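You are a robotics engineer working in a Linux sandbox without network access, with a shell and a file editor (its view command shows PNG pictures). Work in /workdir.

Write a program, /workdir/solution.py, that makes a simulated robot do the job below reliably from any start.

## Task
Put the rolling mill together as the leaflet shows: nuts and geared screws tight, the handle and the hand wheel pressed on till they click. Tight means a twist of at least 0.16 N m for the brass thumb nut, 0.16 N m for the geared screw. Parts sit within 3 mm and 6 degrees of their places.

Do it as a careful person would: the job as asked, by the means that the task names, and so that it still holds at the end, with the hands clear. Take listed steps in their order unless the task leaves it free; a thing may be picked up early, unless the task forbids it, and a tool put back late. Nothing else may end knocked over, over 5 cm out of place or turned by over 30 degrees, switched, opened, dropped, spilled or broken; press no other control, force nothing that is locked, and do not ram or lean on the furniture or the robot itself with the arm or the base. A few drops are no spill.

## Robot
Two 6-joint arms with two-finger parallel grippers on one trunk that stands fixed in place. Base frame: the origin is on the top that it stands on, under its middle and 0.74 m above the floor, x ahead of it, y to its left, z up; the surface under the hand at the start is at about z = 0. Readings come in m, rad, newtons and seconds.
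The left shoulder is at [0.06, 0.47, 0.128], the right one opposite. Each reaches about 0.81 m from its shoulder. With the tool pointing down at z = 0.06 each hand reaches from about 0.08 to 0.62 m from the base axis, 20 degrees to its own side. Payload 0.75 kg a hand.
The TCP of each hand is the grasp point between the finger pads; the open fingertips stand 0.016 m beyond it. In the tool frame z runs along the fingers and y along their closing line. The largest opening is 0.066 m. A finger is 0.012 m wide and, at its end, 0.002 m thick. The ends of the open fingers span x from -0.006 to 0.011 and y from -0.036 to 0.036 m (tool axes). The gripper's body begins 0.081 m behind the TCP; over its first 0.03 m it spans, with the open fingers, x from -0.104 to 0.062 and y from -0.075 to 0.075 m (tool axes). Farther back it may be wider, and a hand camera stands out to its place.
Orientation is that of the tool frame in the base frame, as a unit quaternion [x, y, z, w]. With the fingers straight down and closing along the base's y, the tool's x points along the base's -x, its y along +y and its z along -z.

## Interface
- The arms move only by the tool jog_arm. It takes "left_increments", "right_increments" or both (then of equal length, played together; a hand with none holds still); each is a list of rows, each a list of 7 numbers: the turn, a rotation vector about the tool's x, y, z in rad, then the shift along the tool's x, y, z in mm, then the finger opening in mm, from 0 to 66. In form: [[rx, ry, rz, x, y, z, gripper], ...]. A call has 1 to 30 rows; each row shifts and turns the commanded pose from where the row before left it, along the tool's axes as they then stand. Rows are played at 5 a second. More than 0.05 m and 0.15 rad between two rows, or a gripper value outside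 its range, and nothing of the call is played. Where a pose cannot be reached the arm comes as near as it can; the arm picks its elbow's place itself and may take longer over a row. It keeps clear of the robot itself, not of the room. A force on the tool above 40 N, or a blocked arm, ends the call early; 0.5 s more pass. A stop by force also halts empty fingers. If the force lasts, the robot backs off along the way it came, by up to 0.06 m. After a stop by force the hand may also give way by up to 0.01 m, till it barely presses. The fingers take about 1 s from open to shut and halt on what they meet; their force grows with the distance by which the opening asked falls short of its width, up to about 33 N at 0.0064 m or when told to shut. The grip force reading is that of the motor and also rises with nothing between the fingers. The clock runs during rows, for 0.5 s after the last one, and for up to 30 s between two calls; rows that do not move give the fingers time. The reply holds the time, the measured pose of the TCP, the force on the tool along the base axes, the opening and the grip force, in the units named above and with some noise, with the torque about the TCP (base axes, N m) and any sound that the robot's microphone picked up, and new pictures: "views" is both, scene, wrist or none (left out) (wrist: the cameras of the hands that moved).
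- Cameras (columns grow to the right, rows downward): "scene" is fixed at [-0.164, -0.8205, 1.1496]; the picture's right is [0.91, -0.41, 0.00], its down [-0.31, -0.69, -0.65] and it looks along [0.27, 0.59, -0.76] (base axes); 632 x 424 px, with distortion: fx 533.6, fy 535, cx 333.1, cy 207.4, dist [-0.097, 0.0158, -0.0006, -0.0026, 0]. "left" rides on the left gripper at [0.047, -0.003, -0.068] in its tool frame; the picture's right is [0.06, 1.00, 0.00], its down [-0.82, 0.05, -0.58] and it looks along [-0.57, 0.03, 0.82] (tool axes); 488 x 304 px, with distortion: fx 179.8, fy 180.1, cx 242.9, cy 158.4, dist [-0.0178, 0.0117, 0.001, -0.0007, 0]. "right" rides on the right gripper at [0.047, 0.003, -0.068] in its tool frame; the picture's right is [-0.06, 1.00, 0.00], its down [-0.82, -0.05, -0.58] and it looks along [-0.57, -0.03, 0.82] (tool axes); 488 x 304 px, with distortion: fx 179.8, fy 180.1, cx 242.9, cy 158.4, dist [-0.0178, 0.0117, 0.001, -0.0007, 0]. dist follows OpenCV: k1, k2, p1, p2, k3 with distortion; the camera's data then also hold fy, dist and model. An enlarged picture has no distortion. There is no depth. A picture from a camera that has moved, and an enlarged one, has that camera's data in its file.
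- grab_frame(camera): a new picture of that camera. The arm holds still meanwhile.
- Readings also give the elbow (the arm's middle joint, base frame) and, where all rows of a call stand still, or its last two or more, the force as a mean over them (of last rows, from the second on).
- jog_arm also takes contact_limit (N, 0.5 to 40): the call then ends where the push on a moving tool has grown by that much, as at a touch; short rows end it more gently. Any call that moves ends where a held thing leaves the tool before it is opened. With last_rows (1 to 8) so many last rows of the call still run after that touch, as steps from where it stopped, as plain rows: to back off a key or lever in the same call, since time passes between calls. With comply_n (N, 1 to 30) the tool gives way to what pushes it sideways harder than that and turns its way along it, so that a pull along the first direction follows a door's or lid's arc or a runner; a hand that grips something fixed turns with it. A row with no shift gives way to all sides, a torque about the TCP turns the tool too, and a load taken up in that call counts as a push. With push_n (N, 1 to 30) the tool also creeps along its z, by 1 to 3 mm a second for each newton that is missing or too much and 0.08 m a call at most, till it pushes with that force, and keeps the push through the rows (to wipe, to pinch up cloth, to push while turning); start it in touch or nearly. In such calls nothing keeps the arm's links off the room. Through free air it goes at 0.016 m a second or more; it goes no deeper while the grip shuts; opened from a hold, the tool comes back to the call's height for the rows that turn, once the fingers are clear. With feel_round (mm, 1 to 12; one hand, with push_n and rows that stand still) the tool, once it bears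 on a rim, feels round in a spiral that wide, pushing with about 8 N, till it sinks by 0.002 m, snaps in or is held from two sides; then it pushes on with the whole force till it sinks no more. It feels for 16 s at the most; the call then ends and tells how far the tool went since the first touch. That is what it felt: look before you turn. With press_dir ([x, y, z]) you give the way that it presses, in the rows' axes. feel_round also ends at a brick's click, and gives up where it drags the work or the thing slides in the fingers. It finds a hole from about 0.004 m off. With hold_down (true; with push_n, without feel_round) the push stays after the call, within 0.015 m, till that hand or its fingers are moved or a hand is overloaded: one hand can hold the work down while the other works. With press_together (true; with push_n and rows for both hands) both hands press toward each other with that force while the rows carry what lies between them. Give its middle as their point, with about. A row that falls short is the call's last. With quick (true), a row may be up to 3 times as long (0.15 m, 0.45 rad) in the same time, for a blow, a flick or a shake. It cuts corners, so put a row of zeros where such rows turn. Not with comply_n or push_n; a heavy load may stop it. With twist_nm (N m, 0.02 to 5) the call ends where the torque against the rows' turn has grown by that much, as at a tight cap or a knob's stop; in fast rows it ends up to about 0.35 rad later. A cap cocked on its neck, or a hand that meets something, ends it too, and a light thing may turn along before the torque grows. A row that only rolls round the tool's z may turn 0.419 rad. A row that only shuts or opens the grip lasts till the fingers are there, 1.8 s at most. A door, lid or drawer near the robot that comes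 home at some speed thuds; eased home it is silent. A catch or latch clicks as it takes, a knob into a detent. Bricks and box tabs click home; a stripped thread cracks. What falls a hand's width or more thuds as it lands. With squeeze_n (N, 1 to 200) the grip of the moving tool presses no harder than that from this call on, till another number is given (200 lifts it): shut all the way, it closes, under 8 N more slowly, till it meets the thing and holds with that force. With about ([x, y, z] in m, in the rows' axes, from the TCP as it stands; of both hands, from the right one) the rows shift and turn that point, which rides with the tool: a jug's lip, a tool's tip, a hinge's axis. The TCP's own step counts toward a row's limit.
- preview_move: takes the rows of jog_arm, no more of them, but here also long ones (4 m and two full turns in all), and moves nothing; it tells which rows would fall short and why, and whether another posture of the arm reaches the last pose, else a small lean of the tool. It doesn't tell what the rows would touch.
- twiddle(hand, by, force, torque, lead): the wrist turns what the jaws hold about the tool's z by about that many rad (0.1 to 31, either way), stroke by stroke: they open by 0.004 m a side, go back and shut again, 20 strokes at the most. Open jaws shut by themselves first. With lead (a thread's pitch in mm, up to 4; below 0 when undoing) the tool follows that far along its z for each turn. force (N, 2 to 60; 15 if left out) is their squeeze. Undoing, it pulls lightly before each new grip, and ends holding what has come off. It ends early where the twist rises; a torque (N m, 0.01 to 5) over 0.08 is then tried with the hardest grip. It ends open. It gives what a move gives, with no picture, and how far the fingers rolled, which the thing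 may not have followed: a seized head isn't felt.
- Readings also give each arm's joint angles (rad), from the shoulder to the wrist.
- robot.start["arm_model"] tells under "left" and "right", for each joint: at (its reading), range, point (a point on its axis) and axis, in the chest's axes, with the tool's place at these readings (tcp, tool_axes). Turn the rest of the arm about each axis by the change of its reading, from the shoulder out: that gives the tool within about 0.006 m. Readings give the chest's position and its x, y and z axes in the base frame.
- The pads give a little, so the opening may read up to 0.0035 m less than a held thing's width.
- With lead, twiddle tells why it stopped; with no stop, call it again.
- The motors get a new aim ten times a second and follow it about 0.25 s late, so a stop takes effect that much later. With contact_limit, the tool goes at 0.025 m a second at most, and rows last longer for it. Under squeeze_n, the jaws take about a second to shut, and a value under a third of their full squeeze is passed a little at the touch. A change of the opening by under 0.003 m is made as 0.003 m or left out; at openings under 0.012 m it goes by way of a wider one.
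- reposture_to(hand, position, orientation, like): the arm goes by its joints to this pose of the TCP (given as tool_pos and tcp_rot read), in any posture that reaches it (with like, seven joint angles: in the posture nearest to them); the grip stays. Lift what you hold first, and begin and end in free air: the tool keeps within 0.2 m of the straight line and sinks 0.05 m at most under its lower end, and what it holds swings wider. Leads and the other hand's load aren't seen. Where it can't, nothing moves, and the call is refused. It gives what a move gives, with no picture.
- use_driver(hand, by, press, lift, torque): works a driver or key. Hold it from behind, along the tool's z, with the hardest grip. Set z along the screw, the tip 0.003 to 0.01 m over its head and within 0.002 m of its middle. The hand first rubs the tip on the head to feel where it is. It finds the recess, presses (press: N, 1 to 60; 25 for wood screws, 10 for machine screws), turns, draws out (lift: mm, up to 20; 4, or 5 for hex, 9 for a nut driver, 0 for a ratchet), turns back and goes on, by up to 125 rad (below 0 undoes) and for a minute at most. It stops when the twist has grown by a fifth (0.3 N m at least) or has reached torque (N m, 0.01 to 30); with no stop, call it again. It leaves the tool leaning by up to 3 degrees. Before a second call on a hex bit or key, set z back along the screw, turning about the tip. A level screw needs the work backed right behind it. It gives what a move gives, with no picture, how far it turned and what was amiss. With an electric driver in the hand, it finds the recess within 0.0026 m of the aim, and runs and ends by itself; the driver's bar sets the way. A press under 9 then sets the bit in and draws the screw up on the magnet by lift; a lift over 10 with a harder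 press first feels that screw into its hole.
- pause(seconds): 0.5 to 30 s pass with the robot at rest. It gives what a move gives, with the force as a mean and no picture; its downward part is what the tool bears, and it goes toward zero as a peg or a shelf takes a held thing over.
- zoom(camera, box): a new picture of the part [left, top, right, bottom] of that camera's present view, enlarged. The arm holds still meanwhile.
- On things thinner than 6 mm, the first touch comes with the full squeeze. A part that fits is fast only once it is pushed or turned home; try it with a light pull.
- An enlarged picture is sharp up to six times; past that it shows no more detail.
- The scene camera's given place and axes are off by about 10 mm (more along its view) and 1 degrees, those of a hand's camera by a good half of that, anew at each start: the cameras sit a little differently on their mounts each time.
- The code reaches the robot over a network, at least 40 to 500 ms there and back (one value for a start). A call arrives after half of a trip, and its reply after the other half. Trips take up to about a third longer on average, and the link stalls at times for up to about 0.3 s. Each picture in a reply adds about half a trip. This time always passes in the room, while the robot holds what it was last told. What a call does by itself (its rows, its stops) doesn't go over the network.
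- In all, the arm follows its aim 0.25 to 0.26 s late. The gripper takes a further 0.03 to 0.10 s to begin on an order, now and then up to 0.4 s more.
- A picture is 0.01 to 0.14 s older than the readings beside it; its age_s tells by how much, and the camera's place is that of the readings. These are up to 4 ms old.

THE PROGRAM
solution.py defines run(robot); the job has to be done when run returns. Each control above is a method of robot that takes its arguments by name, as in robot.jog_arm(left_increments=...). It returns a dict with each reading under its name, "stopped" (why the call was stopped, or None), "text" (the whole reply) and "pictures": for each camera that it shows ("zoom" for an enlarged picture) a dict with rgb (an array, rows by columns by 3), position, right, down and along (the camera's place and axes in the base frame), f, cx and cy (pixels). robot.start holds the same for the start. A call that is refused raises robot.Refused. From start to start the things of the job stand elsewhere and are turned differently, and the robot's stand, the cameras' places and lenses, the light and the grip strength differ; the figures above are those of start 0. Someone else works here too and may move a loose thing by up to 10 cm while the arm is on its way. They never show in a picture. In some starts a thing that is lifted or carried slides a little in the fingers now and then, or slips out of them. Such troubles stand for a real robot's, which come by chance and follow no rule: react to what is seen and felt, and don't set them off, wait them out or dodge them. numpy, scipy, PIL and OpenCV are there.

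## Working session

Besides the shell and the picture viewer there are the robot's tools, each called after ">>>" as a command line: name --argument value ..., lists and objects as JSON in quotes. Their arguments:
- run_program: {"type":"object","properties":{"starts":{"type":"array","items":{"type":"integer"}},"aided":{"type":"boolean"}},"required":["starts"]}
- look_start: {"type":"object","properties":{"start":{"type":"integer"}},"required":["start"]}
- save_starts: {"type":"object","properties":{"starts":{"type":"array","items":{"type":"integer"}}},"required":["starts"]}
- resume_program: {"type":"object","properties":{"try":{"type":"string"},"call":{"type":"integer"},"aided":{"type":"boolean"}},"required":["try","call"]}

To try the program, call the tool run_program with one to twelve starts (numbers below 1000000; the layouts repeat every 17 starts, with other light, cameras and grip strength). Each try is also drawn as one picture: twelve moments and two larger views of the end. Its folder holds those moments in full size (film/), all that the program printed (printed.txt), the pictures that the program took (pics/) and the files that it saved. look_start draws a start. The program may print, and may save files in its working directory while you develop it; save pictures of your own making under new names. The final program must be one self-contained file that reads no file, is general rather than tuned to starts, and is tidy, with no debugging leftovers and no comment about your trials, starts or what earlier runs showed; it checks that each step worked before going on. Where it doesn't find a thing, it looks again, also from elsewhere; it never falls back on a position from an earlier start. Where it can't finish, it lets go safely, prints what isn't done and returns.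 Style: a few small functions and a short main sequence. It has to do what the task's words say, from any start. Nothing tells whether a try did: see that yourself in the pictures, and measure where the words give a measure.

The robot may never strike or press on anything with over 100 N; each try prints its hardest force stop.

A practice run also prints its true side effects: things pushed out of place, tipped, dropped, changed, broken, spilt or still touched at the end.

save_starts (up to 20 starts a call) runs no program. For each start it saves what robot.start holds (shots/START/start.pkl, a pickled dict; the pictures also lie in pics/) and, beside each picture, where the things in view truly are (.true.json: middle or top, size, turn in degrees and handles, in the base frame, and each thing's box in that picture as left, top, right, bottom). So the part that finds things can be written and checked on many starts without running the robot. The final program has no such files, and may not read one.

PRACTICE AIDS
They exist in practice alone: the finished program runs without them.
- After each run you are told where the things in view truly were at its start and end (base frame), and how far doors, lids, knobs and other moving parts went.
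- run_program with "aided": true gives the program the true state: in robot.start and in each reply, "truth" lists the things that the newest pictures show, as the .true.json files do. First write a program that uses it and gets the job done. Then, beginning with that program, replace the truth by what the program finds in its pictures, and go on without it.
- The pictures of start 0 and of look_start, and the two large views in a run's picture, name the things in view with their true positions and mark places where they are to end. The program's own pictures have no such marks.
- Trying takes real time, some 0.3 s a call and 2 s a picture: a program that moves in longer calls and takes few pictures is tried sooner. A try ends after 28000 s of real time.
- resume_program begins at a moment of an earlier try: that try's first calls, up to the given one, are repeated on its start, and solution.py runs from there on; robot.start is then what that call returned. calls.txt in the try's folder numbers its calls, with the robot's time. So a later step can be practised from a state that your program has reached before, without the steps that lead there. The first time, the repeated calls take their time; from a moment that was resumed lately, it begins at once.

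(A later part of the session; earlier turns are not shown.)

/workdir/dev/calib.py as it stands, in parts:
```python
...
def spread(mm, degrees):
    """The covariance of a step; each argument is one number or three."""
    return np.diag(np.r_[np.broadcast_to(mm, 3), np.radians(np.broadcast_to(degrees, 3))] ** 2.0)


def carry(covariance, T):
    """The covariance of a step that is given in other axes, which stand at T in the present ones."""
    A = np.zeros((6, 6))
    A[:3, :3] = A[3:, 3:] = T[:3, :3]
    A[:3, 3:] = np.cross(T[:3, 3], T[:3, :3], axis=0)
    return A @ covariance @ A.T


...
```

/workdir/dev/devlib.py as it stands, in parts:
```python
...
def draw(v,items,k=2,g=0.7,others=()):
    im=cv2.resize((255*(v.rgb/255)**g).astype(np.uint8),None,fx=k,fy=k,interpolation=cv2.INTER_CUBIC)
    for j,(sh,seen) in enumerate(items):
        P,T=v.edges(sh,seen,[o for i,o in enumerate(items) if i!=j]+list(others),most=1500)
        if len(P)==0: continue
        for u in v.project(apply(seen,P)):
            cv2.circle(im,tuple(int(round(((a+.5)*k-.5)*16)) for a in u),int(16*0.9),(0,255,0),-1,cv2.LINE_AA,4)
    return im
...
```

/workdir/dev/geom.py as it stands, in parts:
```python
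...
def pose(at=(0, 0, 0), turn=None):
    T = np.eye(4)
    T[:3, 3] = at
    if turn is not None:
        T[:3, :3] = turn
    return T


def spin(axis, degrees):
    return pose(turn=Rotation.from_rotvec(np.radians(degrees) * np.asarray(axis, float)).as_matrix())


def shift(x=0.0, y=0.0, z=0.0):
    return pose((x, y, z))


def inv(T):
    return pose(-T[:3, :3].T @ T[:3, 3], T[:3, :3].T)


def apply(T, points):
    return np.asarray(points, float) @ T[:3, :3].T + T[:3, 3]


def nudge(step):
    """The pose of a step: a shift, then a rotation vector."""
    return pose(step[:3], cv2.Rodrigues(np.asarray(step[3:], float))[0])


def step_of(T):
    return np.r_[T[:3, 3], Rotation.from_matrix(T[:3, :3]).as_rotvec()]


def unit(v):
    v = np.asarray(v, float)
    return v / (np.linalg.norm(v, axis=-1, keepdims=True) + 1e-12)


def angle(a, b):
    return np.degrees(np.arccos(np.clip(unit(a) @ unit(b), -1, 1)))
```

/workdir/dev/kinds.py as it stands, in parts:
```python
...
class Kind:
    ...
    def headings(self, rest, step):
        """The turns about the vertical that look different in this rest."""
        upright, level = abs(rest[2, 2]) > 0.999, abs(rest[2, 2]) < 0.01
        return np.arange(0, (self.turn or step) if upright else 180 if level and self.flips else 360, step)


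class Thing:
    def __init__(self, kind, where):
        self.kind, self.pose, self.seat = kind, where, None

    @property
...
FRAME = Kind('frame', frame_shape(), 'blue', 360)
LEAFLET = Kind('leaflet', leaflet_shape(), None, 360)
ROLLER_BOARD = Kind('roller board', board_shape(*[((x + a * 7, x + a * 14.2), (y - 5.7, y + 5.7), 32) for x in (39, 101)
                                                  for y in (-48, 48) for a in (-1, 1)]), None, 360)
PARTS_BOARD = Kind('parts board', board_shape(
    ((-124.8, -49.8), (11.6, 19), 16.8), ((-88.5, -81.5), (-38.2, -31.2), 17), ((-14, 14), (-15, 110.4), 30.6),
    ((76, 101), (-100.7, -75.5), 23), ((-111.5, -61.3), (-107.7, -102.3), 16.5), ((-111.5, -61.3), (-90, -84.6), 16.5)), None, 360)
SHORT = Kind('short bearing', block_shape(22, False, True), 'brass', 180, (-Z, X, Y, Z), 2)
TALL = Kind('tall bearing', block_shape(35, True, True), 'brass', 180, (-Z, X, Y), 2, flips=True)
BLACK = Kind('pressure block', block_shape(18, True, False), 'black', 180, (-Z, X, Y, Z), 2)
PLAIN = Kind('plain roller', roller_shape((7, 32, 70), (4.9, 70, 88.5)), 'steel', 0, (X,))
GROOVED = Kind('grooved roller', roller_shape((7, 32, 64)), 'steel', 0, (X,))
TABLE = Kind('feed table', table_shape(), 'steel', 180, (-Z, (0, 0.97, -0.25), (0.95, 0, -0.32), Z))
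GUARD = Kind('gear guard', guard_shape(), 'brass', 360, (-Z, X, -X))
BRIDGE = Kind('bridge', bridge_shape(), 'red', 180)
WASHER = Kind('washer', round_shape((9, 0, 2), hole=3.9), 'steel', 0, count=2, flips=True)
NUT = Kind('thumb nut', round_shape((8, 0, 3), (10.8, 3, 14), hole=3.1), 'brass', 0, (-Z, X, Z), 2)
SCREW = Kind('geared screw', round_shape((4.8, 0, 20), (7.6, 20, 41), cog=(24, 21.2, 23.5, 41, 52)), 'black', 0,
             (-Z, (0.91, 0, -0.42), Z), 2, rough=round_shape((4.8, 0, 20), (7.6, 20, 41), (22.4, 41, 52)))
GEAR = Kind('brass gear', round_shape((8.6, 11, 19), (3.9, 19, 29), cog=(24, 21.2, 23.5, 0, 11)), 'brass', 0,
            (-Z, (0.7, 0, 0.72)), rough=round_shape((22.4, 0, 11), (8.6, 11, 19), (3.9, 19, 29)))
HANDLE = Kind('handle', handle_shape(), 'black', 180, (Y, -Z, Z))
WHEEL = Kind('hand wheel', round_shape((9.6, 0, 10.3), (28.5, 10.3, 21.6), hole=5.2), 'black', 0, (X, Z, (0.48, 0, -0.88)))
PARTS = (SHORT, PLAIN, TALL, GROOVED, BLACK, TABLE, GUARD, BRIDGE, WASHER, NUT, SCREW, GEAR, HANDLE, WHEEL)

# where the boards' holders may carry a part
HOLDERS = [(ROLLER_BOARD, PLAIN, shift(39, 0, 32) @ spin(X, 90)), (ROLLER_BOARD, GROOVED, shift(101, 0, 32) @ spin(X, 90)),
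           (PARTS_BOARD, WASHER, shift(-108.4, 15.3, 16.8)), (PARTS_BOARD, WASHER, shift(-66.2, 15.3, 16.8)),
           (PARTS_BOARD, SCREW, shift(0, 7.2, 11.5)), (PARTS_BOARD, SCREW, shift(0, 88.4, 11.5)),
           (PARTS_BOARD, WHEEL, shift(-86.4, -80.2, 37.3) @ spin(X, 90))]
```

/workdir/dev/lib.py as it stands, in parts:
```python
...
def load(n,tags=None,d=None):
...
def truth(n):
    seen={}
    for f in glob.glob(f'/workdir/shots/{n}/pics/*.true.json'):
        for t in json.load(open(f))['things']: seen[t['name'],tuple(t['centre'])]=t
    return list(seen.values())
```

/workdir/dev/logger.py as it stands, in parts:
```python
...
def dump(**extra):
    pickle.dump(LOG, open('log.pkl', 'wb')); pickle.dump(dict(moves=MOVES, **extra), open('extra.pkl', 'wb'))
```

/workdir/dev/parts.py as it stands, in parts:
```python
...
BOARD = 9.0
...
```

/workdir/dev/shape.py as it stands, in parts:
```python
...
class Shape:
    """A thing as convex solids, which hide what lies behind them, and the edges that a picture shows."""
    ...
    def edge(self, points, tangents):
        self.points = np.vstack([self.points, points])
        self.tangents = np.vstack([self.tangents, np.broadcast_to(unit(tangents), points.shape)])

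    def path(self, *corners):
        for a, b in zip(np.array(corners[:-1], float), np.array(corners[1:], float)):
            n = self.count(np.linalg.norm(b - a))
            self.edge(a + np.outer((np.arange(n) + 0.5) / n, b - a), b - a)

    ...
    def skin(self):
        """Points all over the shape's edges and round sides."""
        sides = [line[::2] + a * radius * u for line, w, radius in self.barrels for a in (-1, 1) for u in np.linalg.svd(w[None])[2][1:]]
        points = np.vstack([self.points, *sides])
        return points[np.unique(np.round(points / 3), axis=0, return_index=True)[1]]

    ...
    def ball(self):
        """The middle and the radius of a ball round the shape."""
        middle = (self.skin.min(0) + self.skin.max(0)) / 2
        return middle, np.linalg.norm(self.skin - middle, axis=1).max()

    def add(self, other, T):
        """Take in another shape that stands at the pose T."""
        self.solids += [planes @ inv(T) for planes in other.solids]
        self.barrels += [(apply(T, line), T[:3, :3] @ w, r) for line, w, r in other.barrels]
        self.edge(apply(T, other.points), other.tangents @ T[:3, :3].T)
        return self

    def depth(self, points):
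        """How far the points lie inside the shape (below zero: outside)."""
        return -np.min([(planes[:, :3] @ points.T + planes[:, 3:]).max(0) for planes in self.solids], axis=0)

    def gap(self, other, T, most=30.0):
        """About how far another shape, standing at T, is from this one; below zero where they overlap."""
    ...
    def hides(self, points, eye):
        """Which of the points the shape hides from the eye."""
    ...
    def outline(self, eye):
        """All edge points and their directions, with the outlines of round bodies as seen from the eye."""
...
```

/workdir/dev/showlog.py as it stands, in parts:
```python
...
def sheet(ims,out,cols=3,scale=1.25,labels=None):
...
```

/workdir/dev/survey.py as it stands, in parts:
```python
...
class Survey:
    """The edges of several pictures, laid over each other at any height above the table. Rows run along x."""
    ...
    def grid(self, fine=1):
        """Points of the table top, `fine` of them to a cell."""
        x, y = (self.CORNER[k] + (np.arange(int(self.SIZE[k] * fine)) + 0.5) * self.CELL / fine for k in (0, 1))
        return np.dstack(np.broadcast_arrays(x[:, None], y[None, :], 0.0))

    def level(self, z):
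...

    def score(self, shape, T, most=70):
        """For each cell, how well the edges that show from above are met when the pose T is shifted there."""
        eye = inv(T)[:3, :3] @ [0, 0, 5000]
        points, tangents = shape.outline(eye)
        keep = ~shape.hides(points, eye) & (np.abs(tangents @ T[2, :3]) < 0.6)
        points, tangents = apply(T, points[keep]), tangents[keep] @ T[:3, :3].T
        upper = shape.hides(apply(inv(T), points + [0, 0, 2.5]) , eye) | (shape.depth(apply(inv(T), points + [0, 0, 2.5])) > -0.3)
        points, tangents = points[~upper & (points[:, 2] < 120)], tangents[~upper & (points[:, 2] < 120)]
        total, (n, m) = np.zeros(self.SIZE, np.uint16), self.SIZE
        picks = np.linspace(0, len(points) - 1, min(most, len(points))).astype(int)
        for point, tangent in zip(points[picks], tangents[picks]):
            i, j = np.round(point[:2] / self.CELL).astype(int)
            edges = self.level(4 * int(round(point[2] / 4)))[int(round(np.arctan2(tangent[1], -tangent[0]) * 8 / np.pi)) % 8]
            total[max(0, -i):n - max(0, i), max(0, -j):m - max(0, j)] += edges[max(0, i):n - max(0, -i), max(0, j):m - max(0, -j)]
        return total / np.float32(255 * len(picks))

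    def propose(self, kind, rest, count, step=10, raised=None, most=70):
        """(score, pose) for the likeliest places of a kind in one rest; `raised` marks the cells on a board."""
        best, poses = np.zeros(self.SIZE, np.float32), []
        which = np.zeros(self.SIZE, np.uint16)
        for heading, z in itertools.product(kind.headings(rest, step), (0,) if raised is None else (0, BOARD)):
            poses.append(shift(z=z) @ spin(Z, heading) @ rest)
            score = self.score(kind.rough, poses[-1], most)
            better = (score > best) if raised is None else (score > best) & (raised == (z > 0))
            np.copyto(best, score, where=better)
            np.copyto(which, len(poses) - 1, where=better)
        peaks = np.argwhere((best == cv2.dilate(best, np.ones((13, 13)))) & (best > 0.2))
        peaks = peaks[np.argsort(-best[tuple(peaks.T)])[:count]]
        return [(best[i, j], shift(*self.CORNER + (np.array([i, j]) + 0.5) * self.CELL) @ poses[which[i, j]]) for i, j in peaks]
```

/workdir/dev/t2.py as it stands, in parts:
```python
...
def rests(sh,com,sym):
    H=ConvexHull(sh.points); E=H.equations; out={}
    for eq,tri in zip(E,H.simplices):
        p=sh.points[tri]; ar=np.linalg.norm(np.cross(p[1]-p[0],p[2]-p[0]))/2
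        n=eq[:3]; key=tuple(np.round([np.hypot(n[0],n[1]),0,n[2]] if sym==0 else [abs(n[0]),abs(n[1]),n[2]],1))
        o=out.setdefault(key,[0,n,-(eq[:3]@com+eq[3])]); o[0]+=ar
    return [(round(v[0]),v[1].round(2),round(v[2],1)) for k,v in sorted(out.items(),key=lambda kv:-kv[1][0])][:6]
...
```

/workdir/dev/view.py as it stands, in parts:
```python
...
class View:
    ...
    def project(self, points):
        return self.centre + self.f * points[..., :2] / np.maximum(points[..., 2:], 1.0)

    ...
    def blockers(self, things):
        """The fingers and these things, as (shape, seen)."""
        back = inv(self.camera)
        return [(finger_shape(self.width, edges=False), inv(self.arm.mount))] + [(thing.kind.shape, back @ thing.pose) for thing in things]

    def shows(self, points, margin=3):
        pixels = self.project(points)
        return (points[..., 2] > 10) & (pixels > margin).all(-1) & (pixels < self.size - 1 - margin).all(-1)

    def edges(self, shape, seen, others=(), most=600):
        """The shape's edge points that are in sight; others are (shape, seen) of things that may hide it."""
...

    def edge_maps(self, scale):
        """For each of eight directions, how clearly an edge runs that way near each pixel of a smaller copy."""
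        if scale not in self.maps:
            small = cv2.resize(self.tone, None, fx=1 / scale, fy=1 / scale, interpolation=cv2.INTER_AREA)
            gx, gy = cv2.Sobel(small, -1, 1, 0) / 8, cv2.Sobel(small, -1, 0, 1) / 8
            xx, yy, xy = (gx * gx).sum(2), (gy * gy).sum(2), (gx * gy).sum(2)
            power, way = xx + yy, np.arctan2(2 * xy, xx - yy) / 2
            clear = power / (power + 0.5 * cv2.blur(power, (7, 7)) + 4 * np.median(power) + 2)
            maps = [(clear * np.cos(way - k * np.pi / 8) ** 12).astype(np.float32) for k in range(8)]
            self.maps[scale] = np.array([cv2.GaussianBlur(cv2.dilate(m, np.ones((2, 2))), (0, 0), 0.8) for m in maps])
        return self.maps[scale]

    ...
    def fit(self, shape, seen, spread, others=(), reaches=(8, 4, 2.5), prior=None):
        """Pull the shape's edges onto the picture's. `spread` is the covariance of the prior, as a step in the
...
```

```bash
cd /workdir/dev; python3 - <<'E'
s=open('survey.py').read()
s=s.replace("np.ones((13, 13)))) &","np.ones((apart, apart)))) &").replace("        peaks = np.argwhere(","        apart = 2 * int(max(6, kind.shape.ball[1] / 4)) + 1\n        peaks = np.argwhere(")
s+='''def lying(kind, T, mm, degrees):
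    """The covariance, in the thing's axes, of a pose that is this unsure along and about the table's axes."""
    return carry(spread(mm, degrees), inv(T) @ pose(apply(T, kind.shape.ball[0])))


def weigh(kind, T, covariance, views, hiding, most=3):
    """Fit a thing to the views that show it best: its pose, the share of its edges that were met, and its colour."""
    shown = []
    for view in views:
        seen = inv(view.camera) @ T
        if view.shows(apply(seen, kind.shape.skin[::4])).mean() > 0.2:
            others = view.blockers(hiding)
            shown.append((len(view.edges(kind.rough, seen, others)[0]) * view.f / seen[2, 3], view, seen, others))
    shown = sorted(shown, key=lambda each: -each[0])[:most]
    stiff, pull, shares, colours = np.linalg.inv(covariance), np.zeros(6), [], []
    for size, view, seen, others in shown:
        got, info, share = view.fit(kind.rough, seen, covariance, others, reaches=(6, 3.5, 2.5))
        weight = share ** 2 * np.linalg.inv(np.linalg.inv(info + 1e-6 * np.eye(6)) + lying(kind, T, 1.0, 0.4))
        stiff, pull = stiff + weight, pull + weight @ step_of(inv(seen) @ got)
        shares.append(share)
        colours.append(view.colour(kind.shape, got, others))
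    if not shown or not shown[0][0]:
        return T, 0.0, np.zeros(3)
    weights = np.array([each[0] for each in shown]) ** 2
    return T @ nudge(np.linalg.solve(stiff, pull)), np.average(shares, weights=weights), np.average(colours, 0, weights)


def on_board(boards, points):
    return np.any([(np.abs(apply(inv(board.pose), points)[..., :2]) < 135).all(-1) for board in boards], axis=0)


def settled(kind, T, boards):
    """(pose, covariance) for the ways in which a thing may rest about there: flat, or leaning on a board's edge."""
    middle = apply(T, kind.shape.ball[0])
    flat = shift(z=BOARD * on_board(boards, middle) - apply(T, kind.shape.points)[:, 2].min()) @ T
    ways = [(flat, lying(kind, flat, (3, 3, 0.8), (1, 1, 6)))]
    for board in boards:
        local = apply(inv(board.pose), middle)
        axis = int(abs(local[1]) > abs(local[0]))
        if -4 < abs(local[axis]) - 135 < 0.8 * kind.shape.ball[1] and abs(local[1 - axis]) < 150:
            along = np.cross(Z, board.pose[:3, axis] * np.sign(local[axis]))
            for lean in (12, 20, 28):
                T = pose(middle) @ spin(along, lean) @ pose(-middle) @ flat
                T = shift(z=-apply(T, kind.shape.points)[:, 2].min()) @ T
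                ways.append((T, lying(kind, T, (3, 3, 1.5), (4, 4, 6))))
    return ways


'''
open('survey.py','w').write(s)
s=open('view.py').read()
s=s.replace('''    def edge_maps(self''','''    def colour(self, shape, seen, others=()):
        """How much warmer, redder and brighter than the picture's grey the shape's outline is filled."""
        pixels = self.project(apply(seen, shape.skin))
        pixels = pixels.min(0) + np.ptp(pixels, axis=0) * (np.indices((16, 16)).reshape(2, -1).T + 0.5) / 16
        far = np.c_[(pixels - self.centre) / self.f, np.ones(len(pixels))] * 2000
        keep = self.shows(far) & shape.hides(apply(inv(seen), far), inv(seen)[:3, 3])
        for other, where in others:
            keep &= ~other.hides(apply(inv(where), unit(far) * (np.linalg.norm(apply(seen, shape.ball[0])) - shape.ball[1] / 2)), inv(where)[:3, 3])
        if not keep.any():
            return np.zeros(3)
        r, g, b = np.log(self.rgb[tuple(pixels[keep].astype(int).T[::-1])] + 10.0).T
        return np.array([np.percentile(r - b, 60), np.median(r - g), np.percentile(g, 35) - np.log(np.median(self.rgb[::4, ::4, 1]) + 10)])

    def edge_maps(self''',1)
open('view.py','w').write(s)
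s=open('kinds.py').read()
a=s.index("ROLLER_BOARD = "); b=s.index("SHORT = ")
boards=s[a:b]; s=s[:a]+s[b:]
s=s.replace("# where the boards'",boards+"# where the boards'")
s=s.rstrip('\n')+'''
for board in (ROLLER_BOARD, PARTS_BOARD):
    board.rough = Shape().add(board.shape, np.eye(4))
    for holder, part, place in HOLDERS:
        if holder is board and part is not SCREW:
            board.rough.add(part.rough, place)


'''
open('kinds.py','w').write(s)
E
cat > t3.py <<'E'
from lib import *
yaw=lambda T: round(np.degrees(np.arctan2(T[1,0],T[0,0])))
for n in map(int,sys.argv[1:]):
    V,F=load(n,['survey']); t=time.time(); fixed=[Thing(FRAME,F)]
    S=Survey(V,fixed)
    for k in (ROLLER_BOARD,PARTS_BOARD,LEAFLET):
        P=S.propose(k,k.rests[0],4,step=1.5,most=200)
        W=[weigh(k,T,lying(k,T,(3,3,.5),(.3,.3,1.5)),V,fixed,5) for s,T in P]
        print(n,k.name,[(round(float(s),2),round(w[1],2),w[0][:2,3].round(),yaw(T)) for (s,T),w in zip(P,W)][:3],round(time.time()-t,1))
        fixed.append(Thing(k,max(W,key=lambda w:w[1])[0]))
    S=Survey(V,[fixed[0],fixed[3]]); boards=fixed[1:3]; raised=on_board(boards,S.grid()); C=[]
    for k in PARTS:
        for ri,rest in enumerate(k.rests):
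            for s,T in S.propose(k,rest,k.count+(4 if ri==0 else 1),raised=raised):
                ws=[weigh(k,T2,cov,V,[fixed[0],fixed[3]]) for T2,cov in settled(k,T,boards)]
                C+=[(k.name,ri,j,float(s),*w) for j,w in enumerate(ws)]
    for b,k,T in HOLDERS:
        T=[x for x in boards if x.kind is b][0].pose@T
        C.append((k.name,-1,0,.5,*weigh(k,T,lying(k,T,(2,2,1),2),V,[fixed[0],fixed[3]])))
    print(len(C),round(time.time()-t,1))
    pickle.dump((C,[(f.kind.name,f.pose) for f in fixed]),open(f'/tmp/cand{n}.pkl','wb'))
E
export OMP_NUM_THREADS=1; python3 t3.py 3 > /tmp/a & python3 t3.py 8 > /tmp/b; wait; cat /tmp/a /tmp/b | sed 's/np.float64//g; s/array//g'
```

```text
3 roller board [(0.48, (0.67), ([338., 293.]), 0), (0.34, (0.27), ([ 346., -226.]), 180), (0.31, (0.42), ([479., 293.]), 180)] 16.9
3 parts board [(0.51, (0.67), ([ 347., -228.]), 0), (0.3, (0.28), ([337., 293.]), 180), (0.25, (0.41), ([ 172., -197.]), 180)] 25.9
3 leaflet [(0.64, (0.88), ([ 363., -559.]), 90), (0.49, (0.72), ([527.,  46.]), 2), (0.45, (0.55), ([529.,  46.]), -179)] 32.6
175 68.8
8 roller board [(0.48, (0.71), ([345., 259.]), -2), (0.37, (0.32), ([ 345., -279.]), 180), (0.31, (0.49), ([486., 258.]), 178)] 16.8
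8 parts board [(0.54, (0.86), ([ 344., -280.]), 0), (0.31, (0.29), ([345., 260.]), 178), (0.26, (0.36), ([ 170., -249.]), 180)] 27.3
8 leaflet [(0.62, (0.92), ([367., 595.]), -90), (0.56, (0.75), ([522.,  -9.]), 0), (0.48, (0.45), ([522., -17.]), 180)] 31.5
190 59.3
```

```bash
cd /workdir/dev; python3 - <<'E'
s=open('survey.py').read()
a=s.index("    def score(self"); b=s.index("        apart = ")
s=s[:a]+'''    def score(self, points, tangents):
        """For each cell, how well these edges are met when they are shifted there."""
        total, (n, m) = np.zeros(self.SIZE, np.uint16), self.SIZE
        ways = np.round(np.arctan2(tangents[:, 1], -tangents[:, 0]) * 8 / np.pi).astype(int) % 8
        for (i, j, z), way in zip(np.round(points / [self.CELL, self.CELL, 4]).astype(int), ways):
            total[max(0, -i):n - max(0, i), max(0, -j):m - max(0, j)] += \\
                self.level(4 * z)[way, max(0, i):n - max(0, -i), max(0, j):m - max(0, -j)]
        return total / np.float32(255 * len(points))

    def propose(self, kind, rest, count, step=10, raised=None, most=60):
        """The likeliest poses of a kind in one rest; `raised` marks the cells that lie on a board."""
        shape, eye = kind.rough, 5000 * rest[2, :3]
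        points, tangents = shape.outline(eye)
        keep = np.flatnonzero(~shape.hides(points, eye) & (shape.depth(points + 2.5 * rest[2, :3]) < -0.4) &
                              (np.abs(tangents @ rest[2, :3]) < 0.6) & (apply(rest, points)[:, 2] < 120))
        keep = keep[np.linspace(0, len(keep) - 1, min(most, len(keep))).astype(int)]
        best, which, poses = np.zeros(self.SIZE, np.float32), np.zeros(self.SIZE, np.uint16), []
        for heading, z in itertools.product(kind.headings(rest, step), (0,) if raised is None else (0, BOARD)):
            poses.append(shift(z=z) @ spin(Z, heading) @ rest)
            score = self.score(apply(poses[-1], points[keep]), tangents[keep] @ poses[-1][:3, :3].T)
            better = (score > best) if raised is None else (score > best) & (raised == (z > 0))
            np.copyto(best, score, where=better)
            np.copyto(which, len(poses) - 1, where=better)
'''+s[b:]
s=s.replace("return T, 0.0, np.zeros(3)","return T, 0.0, 0.0, np.zeros(3)")
s=s.replace("shown.append((len(view.edges(kind.rough, seen, others)[0]) * view.f / seen[2, 3], view, seen, others))","shown.append((len(view.edges(kind.rough, seen, others, 5000)[0]) * kind.rough.pitch, view, seen, others))")
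s=s.replace("np.average(shares, weights=weights), np","np.average(shares, weights=weights), shown[0][0], np")
open('survey.py','w').write(s)
s=open('t3.py').read()
s=s.replace("key=lambda w:w[1])[0]","key=lambda w:(w[1]-.35)*w[2])[0]").replace("round(w[1],2),","round(w[1],2),int(w[2]),").replace("[:3],round","[:2],round")
open('t3.py','w').write(s)
E
export OMP_NUM_THREADS=1; python3 t3.py 0 1 2 3 4 5 6 7 > /tmp/a & python3 t3.py 8 9 10 11 12 13 14 > /tmp/b; wait; cat /tmp/a /tmp/b | sed 's/np.float64//g; s/array//g; s/[()]//g' | grep -v "roller b" | grep -v "parts b"; cat /tmp/a /tmp/b | sed 's/np.float64//g; s/array//g; s/[()]//g' | grep " board" | awk -F'[][,]' '{printf "%s:%s/%s ", $1,$3,$10}' | sed 's/ board//g'
```

```text
0 leaflet [0.66, 0.79, 644, [ 336., -561.], 90, 0.57, 0.82, 1064, [515.,  35.], 2] 19.5
163 42.9
1 leaflet [0.64, 0.69, 588, [ 325., -561.], 90, 0.5, 0.84, 972, [509.,  31.], 2] 20.8
190 52.1
2 leaflet [0.61, 0.96, 488, [ 336., -561.], 90, 0.51, 0.8, 1028, [520.,  38.], -2] 20.1
172 50.3
3 leaflet [0.64, 0.88, 556, [ 363., -559.], 90, 0.49, 0.72, 1112, [527.,  46.], 2] 26.3
166 60.1
4 leaflet [0.67, 0.96, 512, [353., 594.], -90, 0.59, 0.86, 1016, [518., -12.], 0] 23.9
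169 56.6
5 leaflet [0.66, 0.72, 564, [ 334., -560.], 92, 0.56, 0.72, 1060, [523.,  21.], 0] 24.2
196 54.0
6 leaflet [0.65, 0.56, 508, [ 340., -566.], 90, 0.52, 0.88, 1004, [521.,  36.], 0] 17.8
169 43.6
7 leaflet [0.67, 0.67, 568, [ 353., -562.], 90, 0.52, 0.87, 1040, [508.,  31.], -2] 16.2
169 38.5
8 leaflet [0.62, 0.9, 532, [367., 595.], -90, 0.56, 0.75, 1020, [522.,  -9.], 0] 20.2
193 49.9
9 leaflet [0.67, 0.94, 576, [ 347., -561.], 90, 0.53, 0.8, 1076, [509.,  29.], -3] 23.7
172 54.5
10 leaflet [0.68, 0.5, 652, [ 377., -561.], 90, 0.52, 0.9, 1040, [513.,  60.], 2] 18.8
196 50.2
11 leaflet [0.63, 0.9, 468, [ 347., -563.], 90, 0.48, 0.73, 1092, [522.,  38.], 0] 25.3
217 61.2
12 leaflet [0.67, 0.78, 560, [ 332., -566.], 90, 0.54, 0.86, 1068, [512.,  39.], 0] 24.0
193 62.9
13 leaflet [0.67, 0.69, 604, [ 342., -562.], 90, 0.55, 0.8, 928, [519.,  59.], 0] 20.7
178 50.4
14 leaflet [0.69, 0.78, 560, [ 341., -563.], 90, 0.55, 0.84, 1044, [514.,  41.], 0] 20.4
160 44.7
0 roller : 0.67/ 0.36 0 parts : 0.74/ 0.32 1 roller : 0.62/ 0.36 1 parts : 0.78/ 0.32 2 roller : 0.62/ 0.37 2 parts : 0.78/ 0.32 3 roller : 0.68/ 0.34 3 parts : 0.67/ 0.31 4 roller : 0.66/ 0.37 4 parts : 0.77/ 0.35 5 roller : 0.63/ 0.35 5 parts : 0.78/ 0.32 6 roller : 0.64/ 0.35 6 parts : 0.78/ 0.32 7 roller : 0.61/ 0.36 7 parts : 0.8/ 0.33 8 roller : 0.69/ 0.37 8 parts : 0.87/ 0.32 9 roller : 0.71/ 0.33 9 parts : 0.72/ 0.33 10 roller : 0.71/ 0.36 10 parts : 0.69/ 0.31 11 roller : 0.66/ 0.36 11 parts : 0.74/ 0.31 12 roller : 0.63/ 0.4 12 parts : 0.73/ 0.33 13 roller : 0.73/ 0.33 13 parts : 0.74/ 0.34 14 roller : 0.69/ 0.37 14 parts : 0.68/ 0.33 
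```

```bash
cd /workdir/dev; cat > t4.py <<'E'
from lib import *
K={k.name:k for k in PARTS}
NM={'short bronze bearing':'short bearing','tall bronze bearing':'tall bearing','black pressure block':'pressure block','red bridge':'bridge','mill washer':'washer','brass thumb nut':'thumb nut'}
stats={}
for n in range(15):
    C,fx=pickle.load(open(f'/tmp/cand{n}.pkl','rb')); tr=[(NM.get(t['name'],t['name']),1000*np.array(t['centre']),t) for t in truth(n)]
    for name,c,t in tr:
        if name not in K: continue
        k=K[name]; m=[x for x in C if x[0]==name and np.linalg.norm(apply(x[4],k.shape.ball[0])-c)<14]
        if not m: print('missed',n,name,c,t['tilt']); continue
        b=max(m,key=lambda x:x[5]); stats.setdefault(name,[]).append([b[3],b[5],b[6],*b[7]])
        riv=[x for x in C if np.linalg.norm(apply(x[4],K[x[0]].shape.ball[0])[:2]-c[:2])<15 and (x[0],x[1])!=(b[0],b[1]) and x[5]>b[5]-.03 and K[x[0]].colour==k.colour and x[1]>=0 and b[1]>=0 and x[6]>.6*b[6]]
        if riv or b[5]<.5 or b[1]>0: print(n,name,t['tilt'],'rest',b[1],b[2],round(b[5],2),int(b[6]),'|',[(x[0],x[1],x[2],round(x[5],2),int(x[6])) for x in riv][:3])
for k,v in stats.items(): v=np.array(v); print(f'{k:15}',v.min(0),v.max(0))
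E
python3 t4.py | sed 's/np.float64//g'
```

```text
1 tall bearing 0 rest 0 0 0.79 547 | [('short bearing', 0, 0, (0.78), 471), ('short bearing', 0, 1, (0.78), 477), ('short bearing', 3, 1, (0.79), 406)]
1 short bearing 0 rest 0 0 0.95 294 | [('short bearing', 3, 0, (0.94), 231)]
2 tall bearing 0 rest 0 0 0.89 321 | [('short bearing', 0, 0, (0.97), 331), ('short bearing', 3, 0, (0.87), 249)]
missed 2 pressure block [376. 521.   9.] 0
missed 2 pressure block [419. 116.   9.] 0
3 short bearing 0 rest 0 0 0.9 457 | [('short bearing', 3, 0, (0.87), 388)]
missed 3 pressure block [199. 338.  15.] 17
3 tall bearing 90 rest 1 0 0.75 510 | []
missed 3 pressure block [470.  32.   9.] 0
missed 4 pressure block [461.  74.   9.] 0
missed 5 feed table [ 228. -381.   23.] 66
5 brass gear 0 rest 0 0 0.55 394 | [('brass gear', 1, 0, (0.52), 248)]
6 tall bearing 13 rest 0 0 0.61 559 | [('short bearing', 0, 0, (0.6), 480)]
missed 6 pressure block [ 35. 139.   9.] 0
6 plain roller 90 rest -1 0 0.48 684 | []
7 tall bearing 0 rest 0 0 0.7 564 | [('short bearing', 0, 0, (0.75), 480)]
missed 8 pressure block [129. 173.   9.] 0
missed 8 gear guard [276. 363.  58.] 0
8 brass gear 12 rest 1 0 0.56 237 | []
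9 short bearing 0 rest 0 0 0.75 370 | [('tall bearing', 0, 0, (0.76), 396)]
missed 10 pressure block [341. 518.   9.] 0
10 brass gear 0 rest 1 0 0.78 238 | []
missed 11 tall bearing [588. 294.  18.] 0
missed 11 pressure block [397. 479.  14.] 21
12 tall bearing 15 rest 0 1 0.72 556 | [('short bearing', 0, 1, (0.75), 477), ('short bearing', 0, 2, (0.74), 465)]
missed 12 pressure block [105. 164.   9.] 0
12 brass gear 0 rest 1 0 0.74 238 | []
13 geared screw 0 rest 0 1 0.46 234 | [('hand wheel', 1, 0, (0.51), 398), ('hand wheel', 1, 1, (0.49), 435)]
missed 14 pressure block [472. 190.  18.] 0
14 brass gear 0 rest 1 0 0.52 263 | [('brass gear', 0, 0, (0.49), 401)]
short bearing   [  0.38   0.57 294.     0.69   0.12  -0.74] [  0.56   0.95 481.5    1.39   0.5   -0.15]
tall bearing    [  0.36   0.54 321.     0.79   0.19  -0.75] [  0.54   0.94 571.5    1.46   0.51  -0.07]
pressure block  [  0.39   0.59 252.    -0.04  -0.02  -0.8 ] [  0.51   0.84 388.5    0.17   0.09  -0.25]
plain roller    [  0.5    0.48 555.     0.08   0.02  -0.25] [  0.5    0.63 730.5    0.3    0.12   0.02]
grooved roller  [  0.38   0.58 595.5    0.04   0.01  -0.32] [  0.5    0.74 637.5    0.26   0.11   0.04]
gear guard      [  0.38   0.68 430.     1.4    0.22  -0.11] [  0.5    0.87 780.     1.63   0.36   0.17]
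feed table      [  0.41   0.53 441.    -0.05  -0.04  -0.13] [  0.59   0.96 618.     0.09   0.02   0.37]
bridge          [  0.47   0.74 764.     0.89   0.78  -0.8 ] [  0.57   0.91 958.     1.13   0.97  -0.58]
washer          [  0.42   0.69 123.     0.    -0.01   0.14] [  0.5    0.98 130.     0.12   0.04   0.44]
brass gear      [  0.38   0.51 237.     0.04   0.    -0.18] [  0.53   0.78 402.     1.38   0.38   0.5 ]
thumb nut       [  0.42   0.69 134.     0.12   0.    -0.09] [  0.58   0.9  148.     1.29   0.34   0.4 ]
geared screw    [  0.38   0.46 234.    -0.05  -0.03  -0.76] [  0.43   0.64 272.     0.1    0.05  -0.16]
```

```bash
cd /workdir/dev; python3 - <<'E'
s=open('survey.py').read()
s=s.replace("def propose(self, kind, rest, count, step=10, raised=None, most=60):","def propose(self, kind, rest, count, free, step=10, raised=None, most=60):")
s=s.replace('''"""The likeliest poses of a kind in one rest; `raised` marks the cells that lie on a board."""''','''"""The likeliest poses of a kind in one rest, over the free cells; `raised` marks those on a board."""''')
s=s.replace("        apart = 2","        best *= free\n        apart = 2")
s=s.replace("return [(best[i, j], shift(*self.CORNER + (np.array([i, j]) + 0.5) * self.CELL) @ poses[which[i, j]]) for i, j in peaks]","return [shift(*self.CORNER + (np.array([i, j]) + 0.5) * self.CELL) @ poses[which[i, j]] for i, j in peaks]")
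a=s.index("def weigh("); b=s.index("def on_board")
s=s[:a]+'''def weigh(kind, T, covariance, views, hiding, most=3):
    """Fit a thing to the views that show it best. It keeps the share of its edges that were met, and the evidence."""
    thing, shown = Thing(kind, T), []
    for view in views:
        seen = inv(view.camera) @ T
        if view.shows(apply(seen, kind.shape.skin[::4])).mean() > 0.2:
            others = view.blockers(hiding)
            shown.append((len(view.edges(kind.rough, seen, others, 5000)[0]) * kind.rough.pitch + 1, view, seen, others))
    shown = sorted(shown, key=lambda each: -each[0])[:most]
    if any(view.has_colour(kind, seen, others) for _, view, seen, others in shown):
        stiff, pull, shares = np.linalg.inv(covariance), np.zeros(6), []
        for _, view, seen, others in shown:
            got, info, share = view.fit(kind.rough, seen, covariance, others, reaches=(6, 3.5, 2.5))
            weight = share ** 2 * np.linalg.inv(np.linalg.inv(info + 1e-6 * np.eye(6)) + lying(kind, T, 1.0, 0.4))
            stiff, pull = stiff + weight, pull + weight @ step_of(inv(seen) @ got)
            shares.append(share)
        thing.pose = T @ nudge(np.linalg.solve(stiff, pull))
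        thing.share = np.average(shares, weights=[each[0] ** 2 for each in shown])
        thing.evidence = (thing.share - 0.35) * np.sqrt(shown[0][0])
    return thing


'''+s[b:]
s+='''def overlap(a, b, most=30.0):
    return -a.kind.shape.gap(b.kind.shape, inv(a.pose) @ b.pose, most)


def find_fixtures(views, frame):
    """The two boards and the leaflet."""
    survey, found = Survey(views, [frame]), []
    for kind in (ROLLER_BOARD, PARTS_BOARD, LEAFLET):
        poses = survey.propose(kind, kind.rests[0], 4, np.abs(survey.grid()[..., 1]) < 520, step=1.5, most=200)
        found.append(max((weigh(kind, T, lying(kind, T, (3, 3, 0.5), (0.3, 0.3, 1.5)), views, [frame], 5) for T in poses),
                         key=lambda thing: thing.evidence))
    return found


def find_parts(views, wanted, known, boards):
    """Find as many of the wanted parts (a list of kinds) as show among the known things."""
    tall = [thing for thing in known if thing.kind in (FRAME, LEAFLET, GUARD)]
    survey, wanted, found = Survey(views, tall), list(wanted), []
    raised, free = on_board(boards, survey.grid()), np.ones(survey.SIZE, np.uint8)

    def take(candidates, solid):
        for thing in sorted(candidates, key=lambda each: -each.evidence):
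            if thing.share > 0.42 and thing.kind in wanted and all(overlap(thing, other) < 4 for other in solid + found):
                wanted.remove(thing.kind)
                found.append(thing)

    take([weigh(kind, board.pose @ place, lying(kind, board.pose @ place, (2, 2, 1), 2), views, tall) for board in boards
          for holder, kind, place in HOLDERS if holder is board.kind and kind in wanted], [t for t in known if t not in boards])
    for family in ([BRIDGE], [GUARD], [PLAIN, GROOVED], [SHORT, TALL, GEAR], [BLACK, SCREW, HANDLE, WHEEL], [TABLE], [NUT], [WASHER]):
        for thing in known + found:
            if thing not in boards:
                cells = (apply(thing.pose, thing.kind.shape.skin)[:, :2] - survey.CORNER) / survey.CELL
                cv2.fillConvexPoly(free, cv2.convexHull(cells[:, ::-1].astype(np.int32)), 0)
        candidates = []
        for kind in (kind for kind in family if kind in wanted):
            for usual, rest in zip([1, 0, 0, 0], kind.rests):
                for T in survey.propose(kind, rest, 6 if usual else 3, free, raised=raised):
                    for T, covariance in settled(kind, T, boards):
                        candidates.append(weigh(kind, T, covariance, views, tall))
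                        candidates[-1].evidence *= 1 if usual else 0.75
        take(candidates, known)
    return found


'''
open('survey.py','w').write(s)
s=open('view.py').read()
a=s.index("    def colour("); b=s.index("    def edge_maps")
s=s[:a]+'''    def has_colour(self, kind, seen, others=()):
        """Whether the outline of a thing is filled with the colour of its kind."""
        shape, pixels = kind.shape, self.project(apply(seen, kind.shape.skin))
        pixels = pixels.min(0) + np.ptp(pixels, axis=0) * (np.indices((16, 16)).reshape(2, -1).T + 0.5) / 16
        rays = unit(np.c_[(pixels - self.centre) / self.f, np.ones(len(pixels))])
        keep = self.shows(2000 * rays) & shape.hides(apply(inv(seen), 2000 * rays), inv(seen)[:3, 3])
        for other, where in others:
            before = rays * (np.linalg.norm(apply(seen, shape.ball[0])) - shape.ball[1] / 2)
            keep &= ~other.hides(apply(inv(where), before), inv(where)[:3, 3])
        if kind.colour is None or not keep.any():
            return kind.colour is None
        r, g, b = np.log(self.rgb[tuple(pixels[keep].astype(int).T[::-1])] + 10.0).T
        warm, red = np.percentile(r - b, 60), np.median(r - g)
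        light = np.percentile(g, 35) - np.log(np.median(self.rgb[::4, ::4, 1]) + 10.0)
        return {'brass': red < 0.65 and (warm > 0.55 or np.percentile(r, 50) > 5.55), 'red': red > 0.45, 'blue': warm < -0.1,
                'black': warm < 0.35 and light < -0.05, 'steel': warm < 0.42 and light > -0.5}[kind.colour]

'''+s[b:]
open('view.py','w').write(s)
s=open('kinds.py').read()
s=s.replace("self.kind, self.pose, self.seat = kind, where, None","self.kind, self.pose, self.seat = kind, where, None\n        self.share = self.evidence = 0.0")
open('kinds.py','w').write(s)
E
cat > t3.py <<'E'
from lib import *
NM={'short bronze bearing':'short bearing','tall bronze bearing':'tall bearing','black pressure block':'pressure block','red bridge':'bridge','mill washer':'washer','brass thumb nut':'thumb nut'}
KK={k.name:k for k in PARTS+(FRAME,LEAFLET,ROLLER_BOARD,PARTS_BOARD)}
for n in map(int,sys.argv[1:]):
    V,F=load(n,['survey']); t=time.time(); fr=Thing(FRAME,F)
    if os.path.exists(f'/tmp/fix{n}.pkl'): fx=[Thing(KK[a],b) for a,b in pickle.load(open(f'/tmp/fix{n}.pkl','rb'))]
    else: fx=find_fixtures(V,fr); pickle.dump([(f.kind.name,f.pose) for f in fx],open(f'/tmp/fix{n}.pkl','wb'))
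    want=[k for k in PARTS for _ in range(k.count)]
    found=find_parts(V,want,[fr]+fx,fx[:2]); out=[]
    pickle.dump([(f.kind.name,f.pose,f.share) for f in [fr]+fx+found],open(f'/workdir/dev/world{n}.pkl','wb'))
    for f in found: want.remove(f.kind)
    for tt in truth(n)[0:]:
        name=NM.get(tt['name'],tt['name']); c=1000*np.array(tt['centre'])
        if name=='mill frame': continue
        f=min(found,key=lambda f:np.linalg.norm(f.middle-c)); d=np.linalg.norm(f.middle-c)
        tilt=angle(f.pose[:3,2],Z)
        if d>14: out.append(f'MISS {name} {c[:2]}')
        elif f.kind.name!=name or abs(tilt-tt['tilt'])>8: out.append(f'{name} t{tt["tilt"]} as {f.kind.name} t{tilt:.0f}')
    print(n,round(time.time()-t),'s lacking',[k.name for k in want],out,'weak',[(f.kind.name,round(float(f.share),2)) for f in found if f.share<.5],flush=True)
    ims=[draw(v,[(f.kind.rough,inv(v.camera)@f.pose) for f in found],1,1) for v in V]
    sheet(ims,f'../pics/sv{n}.png',4,1)
E
export OMP_NUM_THREADS=1; python3 t3.py 0 1 2 3 4 5 6 7 > /tmp/a & python3 t3.py 8 9 10 11 12 13 14 > /tmp/b; wait; cat /tmp/a /tmp/b
```

```text
0 42 s lacking [] [] weak [('geared screw', 0.49)]
1 56 s lacking [] ['MISS tall bearing [277. 284.]', 'MISS pressure block [135.  49.]'] weak []
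2 37 s lacking ['tall bearing', 'pressure block', 'pressure block', 'brass gear'] ['tall bearing t0 as short bearing t0', 'MISS pressure block [376. 521.]', 'MISS short bearing [533. 325.]', 'MISS pressure block [419. 116.]'] weak []
3 38 s lacking ['pressure block', 'pressure block', 'handle'] ['MISS pressure block [199. 338.]', 'MISS pressure block [470.  32.]'] weak [('geared screw', 0.43)]
4 35 s lacking [] ['MISS pressure block [461.  74.]'] weak [('geared screw', 0.45), ('pressure block', 0.42)]
5 41 s lacking [] ['MISS short bearing [215. 513.]', 'MISS feed table [ 228. -381.]'] weak [('geared screw', 0.42), ('feed table', 0.46)]
6 39 s lacking ['pressure block'] ['tall bearing t13 as tall bearing t0', 'MISS pressure block [ 35. 139.]'] weak [('plain roller', 0.48)]
7 43 s lacking [] [] weak [('geared screw', 0.43)]
8 45 s lacking ['pressure block'] ['MISS pressure block [129. 173.]', 'MISS tall bearing [521. 304.]', 'MISS gear guard [276. 363.]', 'brass gear t12 as brass gear t0'] weak [('geared screw', 0.5), ('gear guard', 0.5)]
9 52 s lacking [] [] weak [('geared screw', 0.45)]
10 40 s lacking [] ['MISS pressure block [341. 518.]', 'brass gear t0 as brass gear t136'] weak []
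11 42 s lacking [] ['short bearing t27 as short bearing t13', 'MISS tall bearing [588. 294.]', 'MISS pressure block [397. 479.]'] weak [('geared screw', 0.46)]
12 34 s lacking ['geared screw'] ['brass gear t0 as brass gear t136'] weak [('geared screw', 0.44)]
13 47 s lacking ['geared screw'] ['geared screw t0 as hand wheel t168'] weak [('geared screw', 0.49), ('hand wheel', 0.49)]
14 46 s lacking [] [] weak [('geared screw', 0.5), ('brass gear', 0.49)]
```

```bash
cd /workdir/dev; python3 - <<'E'
import cv2,numpy as np
a=cv2.imread('../pics/sv2.png'); b=cv2.imread('../pics/sv8.png')
cv2.imwrite('../pics/m.png',np.vstack([a[:616],b[:616]]))
E
```

```text
(no output)
```

View /workdir/pics/m.png

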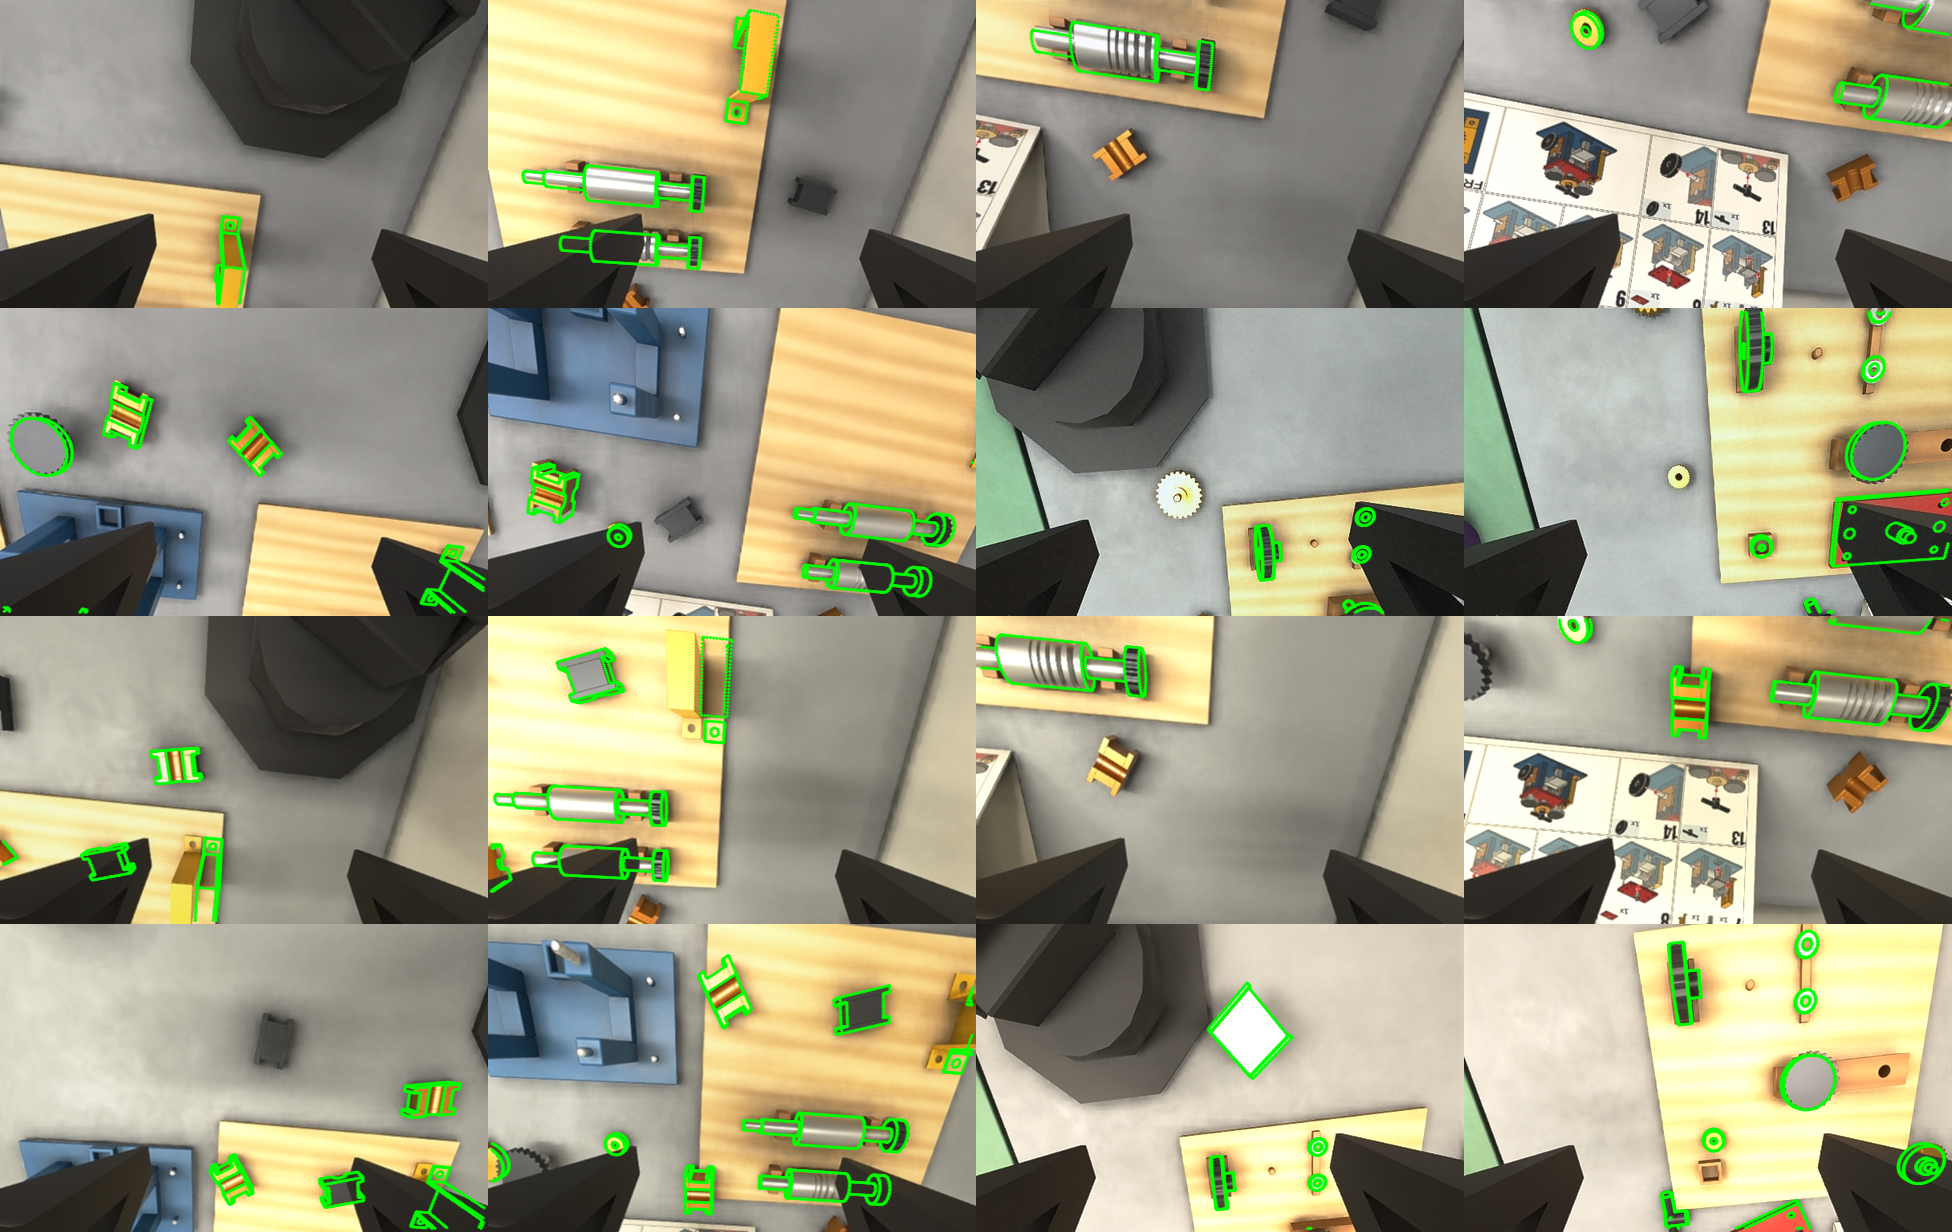

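```bash
cd /workdir/dev; cat > t5.py <<'E'
from lib import *
KK={k.name:k for k in PARTS+(FRAME,LEAFLET,ROLLER_BOARD,PARTS_BOARD)}
n=2
V,F=load(n,['survey']); W=[Thing(KK[a],b) for a,b,_ in pickle.load(open(f'world{n}.pkl','rb'))]
S=Survey(V,[W[0],W[3]]); raised=on_board(W[1:3],S.grid())
P=S.propose(BLACK,BLACK.rests[0],25,1,raised=raised)
print([T[:2,3].round().astype(int).tolist() for T in P])
im=np.vstack([S.level(z).max(0) for z in (16,)])
im=cv2.cvtColor(cv2.resize(im,None,fx=2,fy=2),cv2.COLOR_GRAY2BGR)
for i,T in enumerate(P): cv2.putText(im,str(i),(int(T[1,3]+640),int(T[0,3]+60)),0,.5,(0,0,255),1)
cv2.imwrite('../pics/m.png',im)
E
python3 t5.py
```

```text
[[165, 173], [457, 377], [153, 51], [253, -349], [237, -349], [537, 327], [245, -319], [223, 437], [369, -151], [467, 287], [275, 441], [273, 441], [211, -109], [389, 317], [225, 379], [229, 201], [421, 117], [119, 545], [431, -341], [449, 291], [227, 217], [451, 315], [449, 311], [387, 341], [309, 441]]
```

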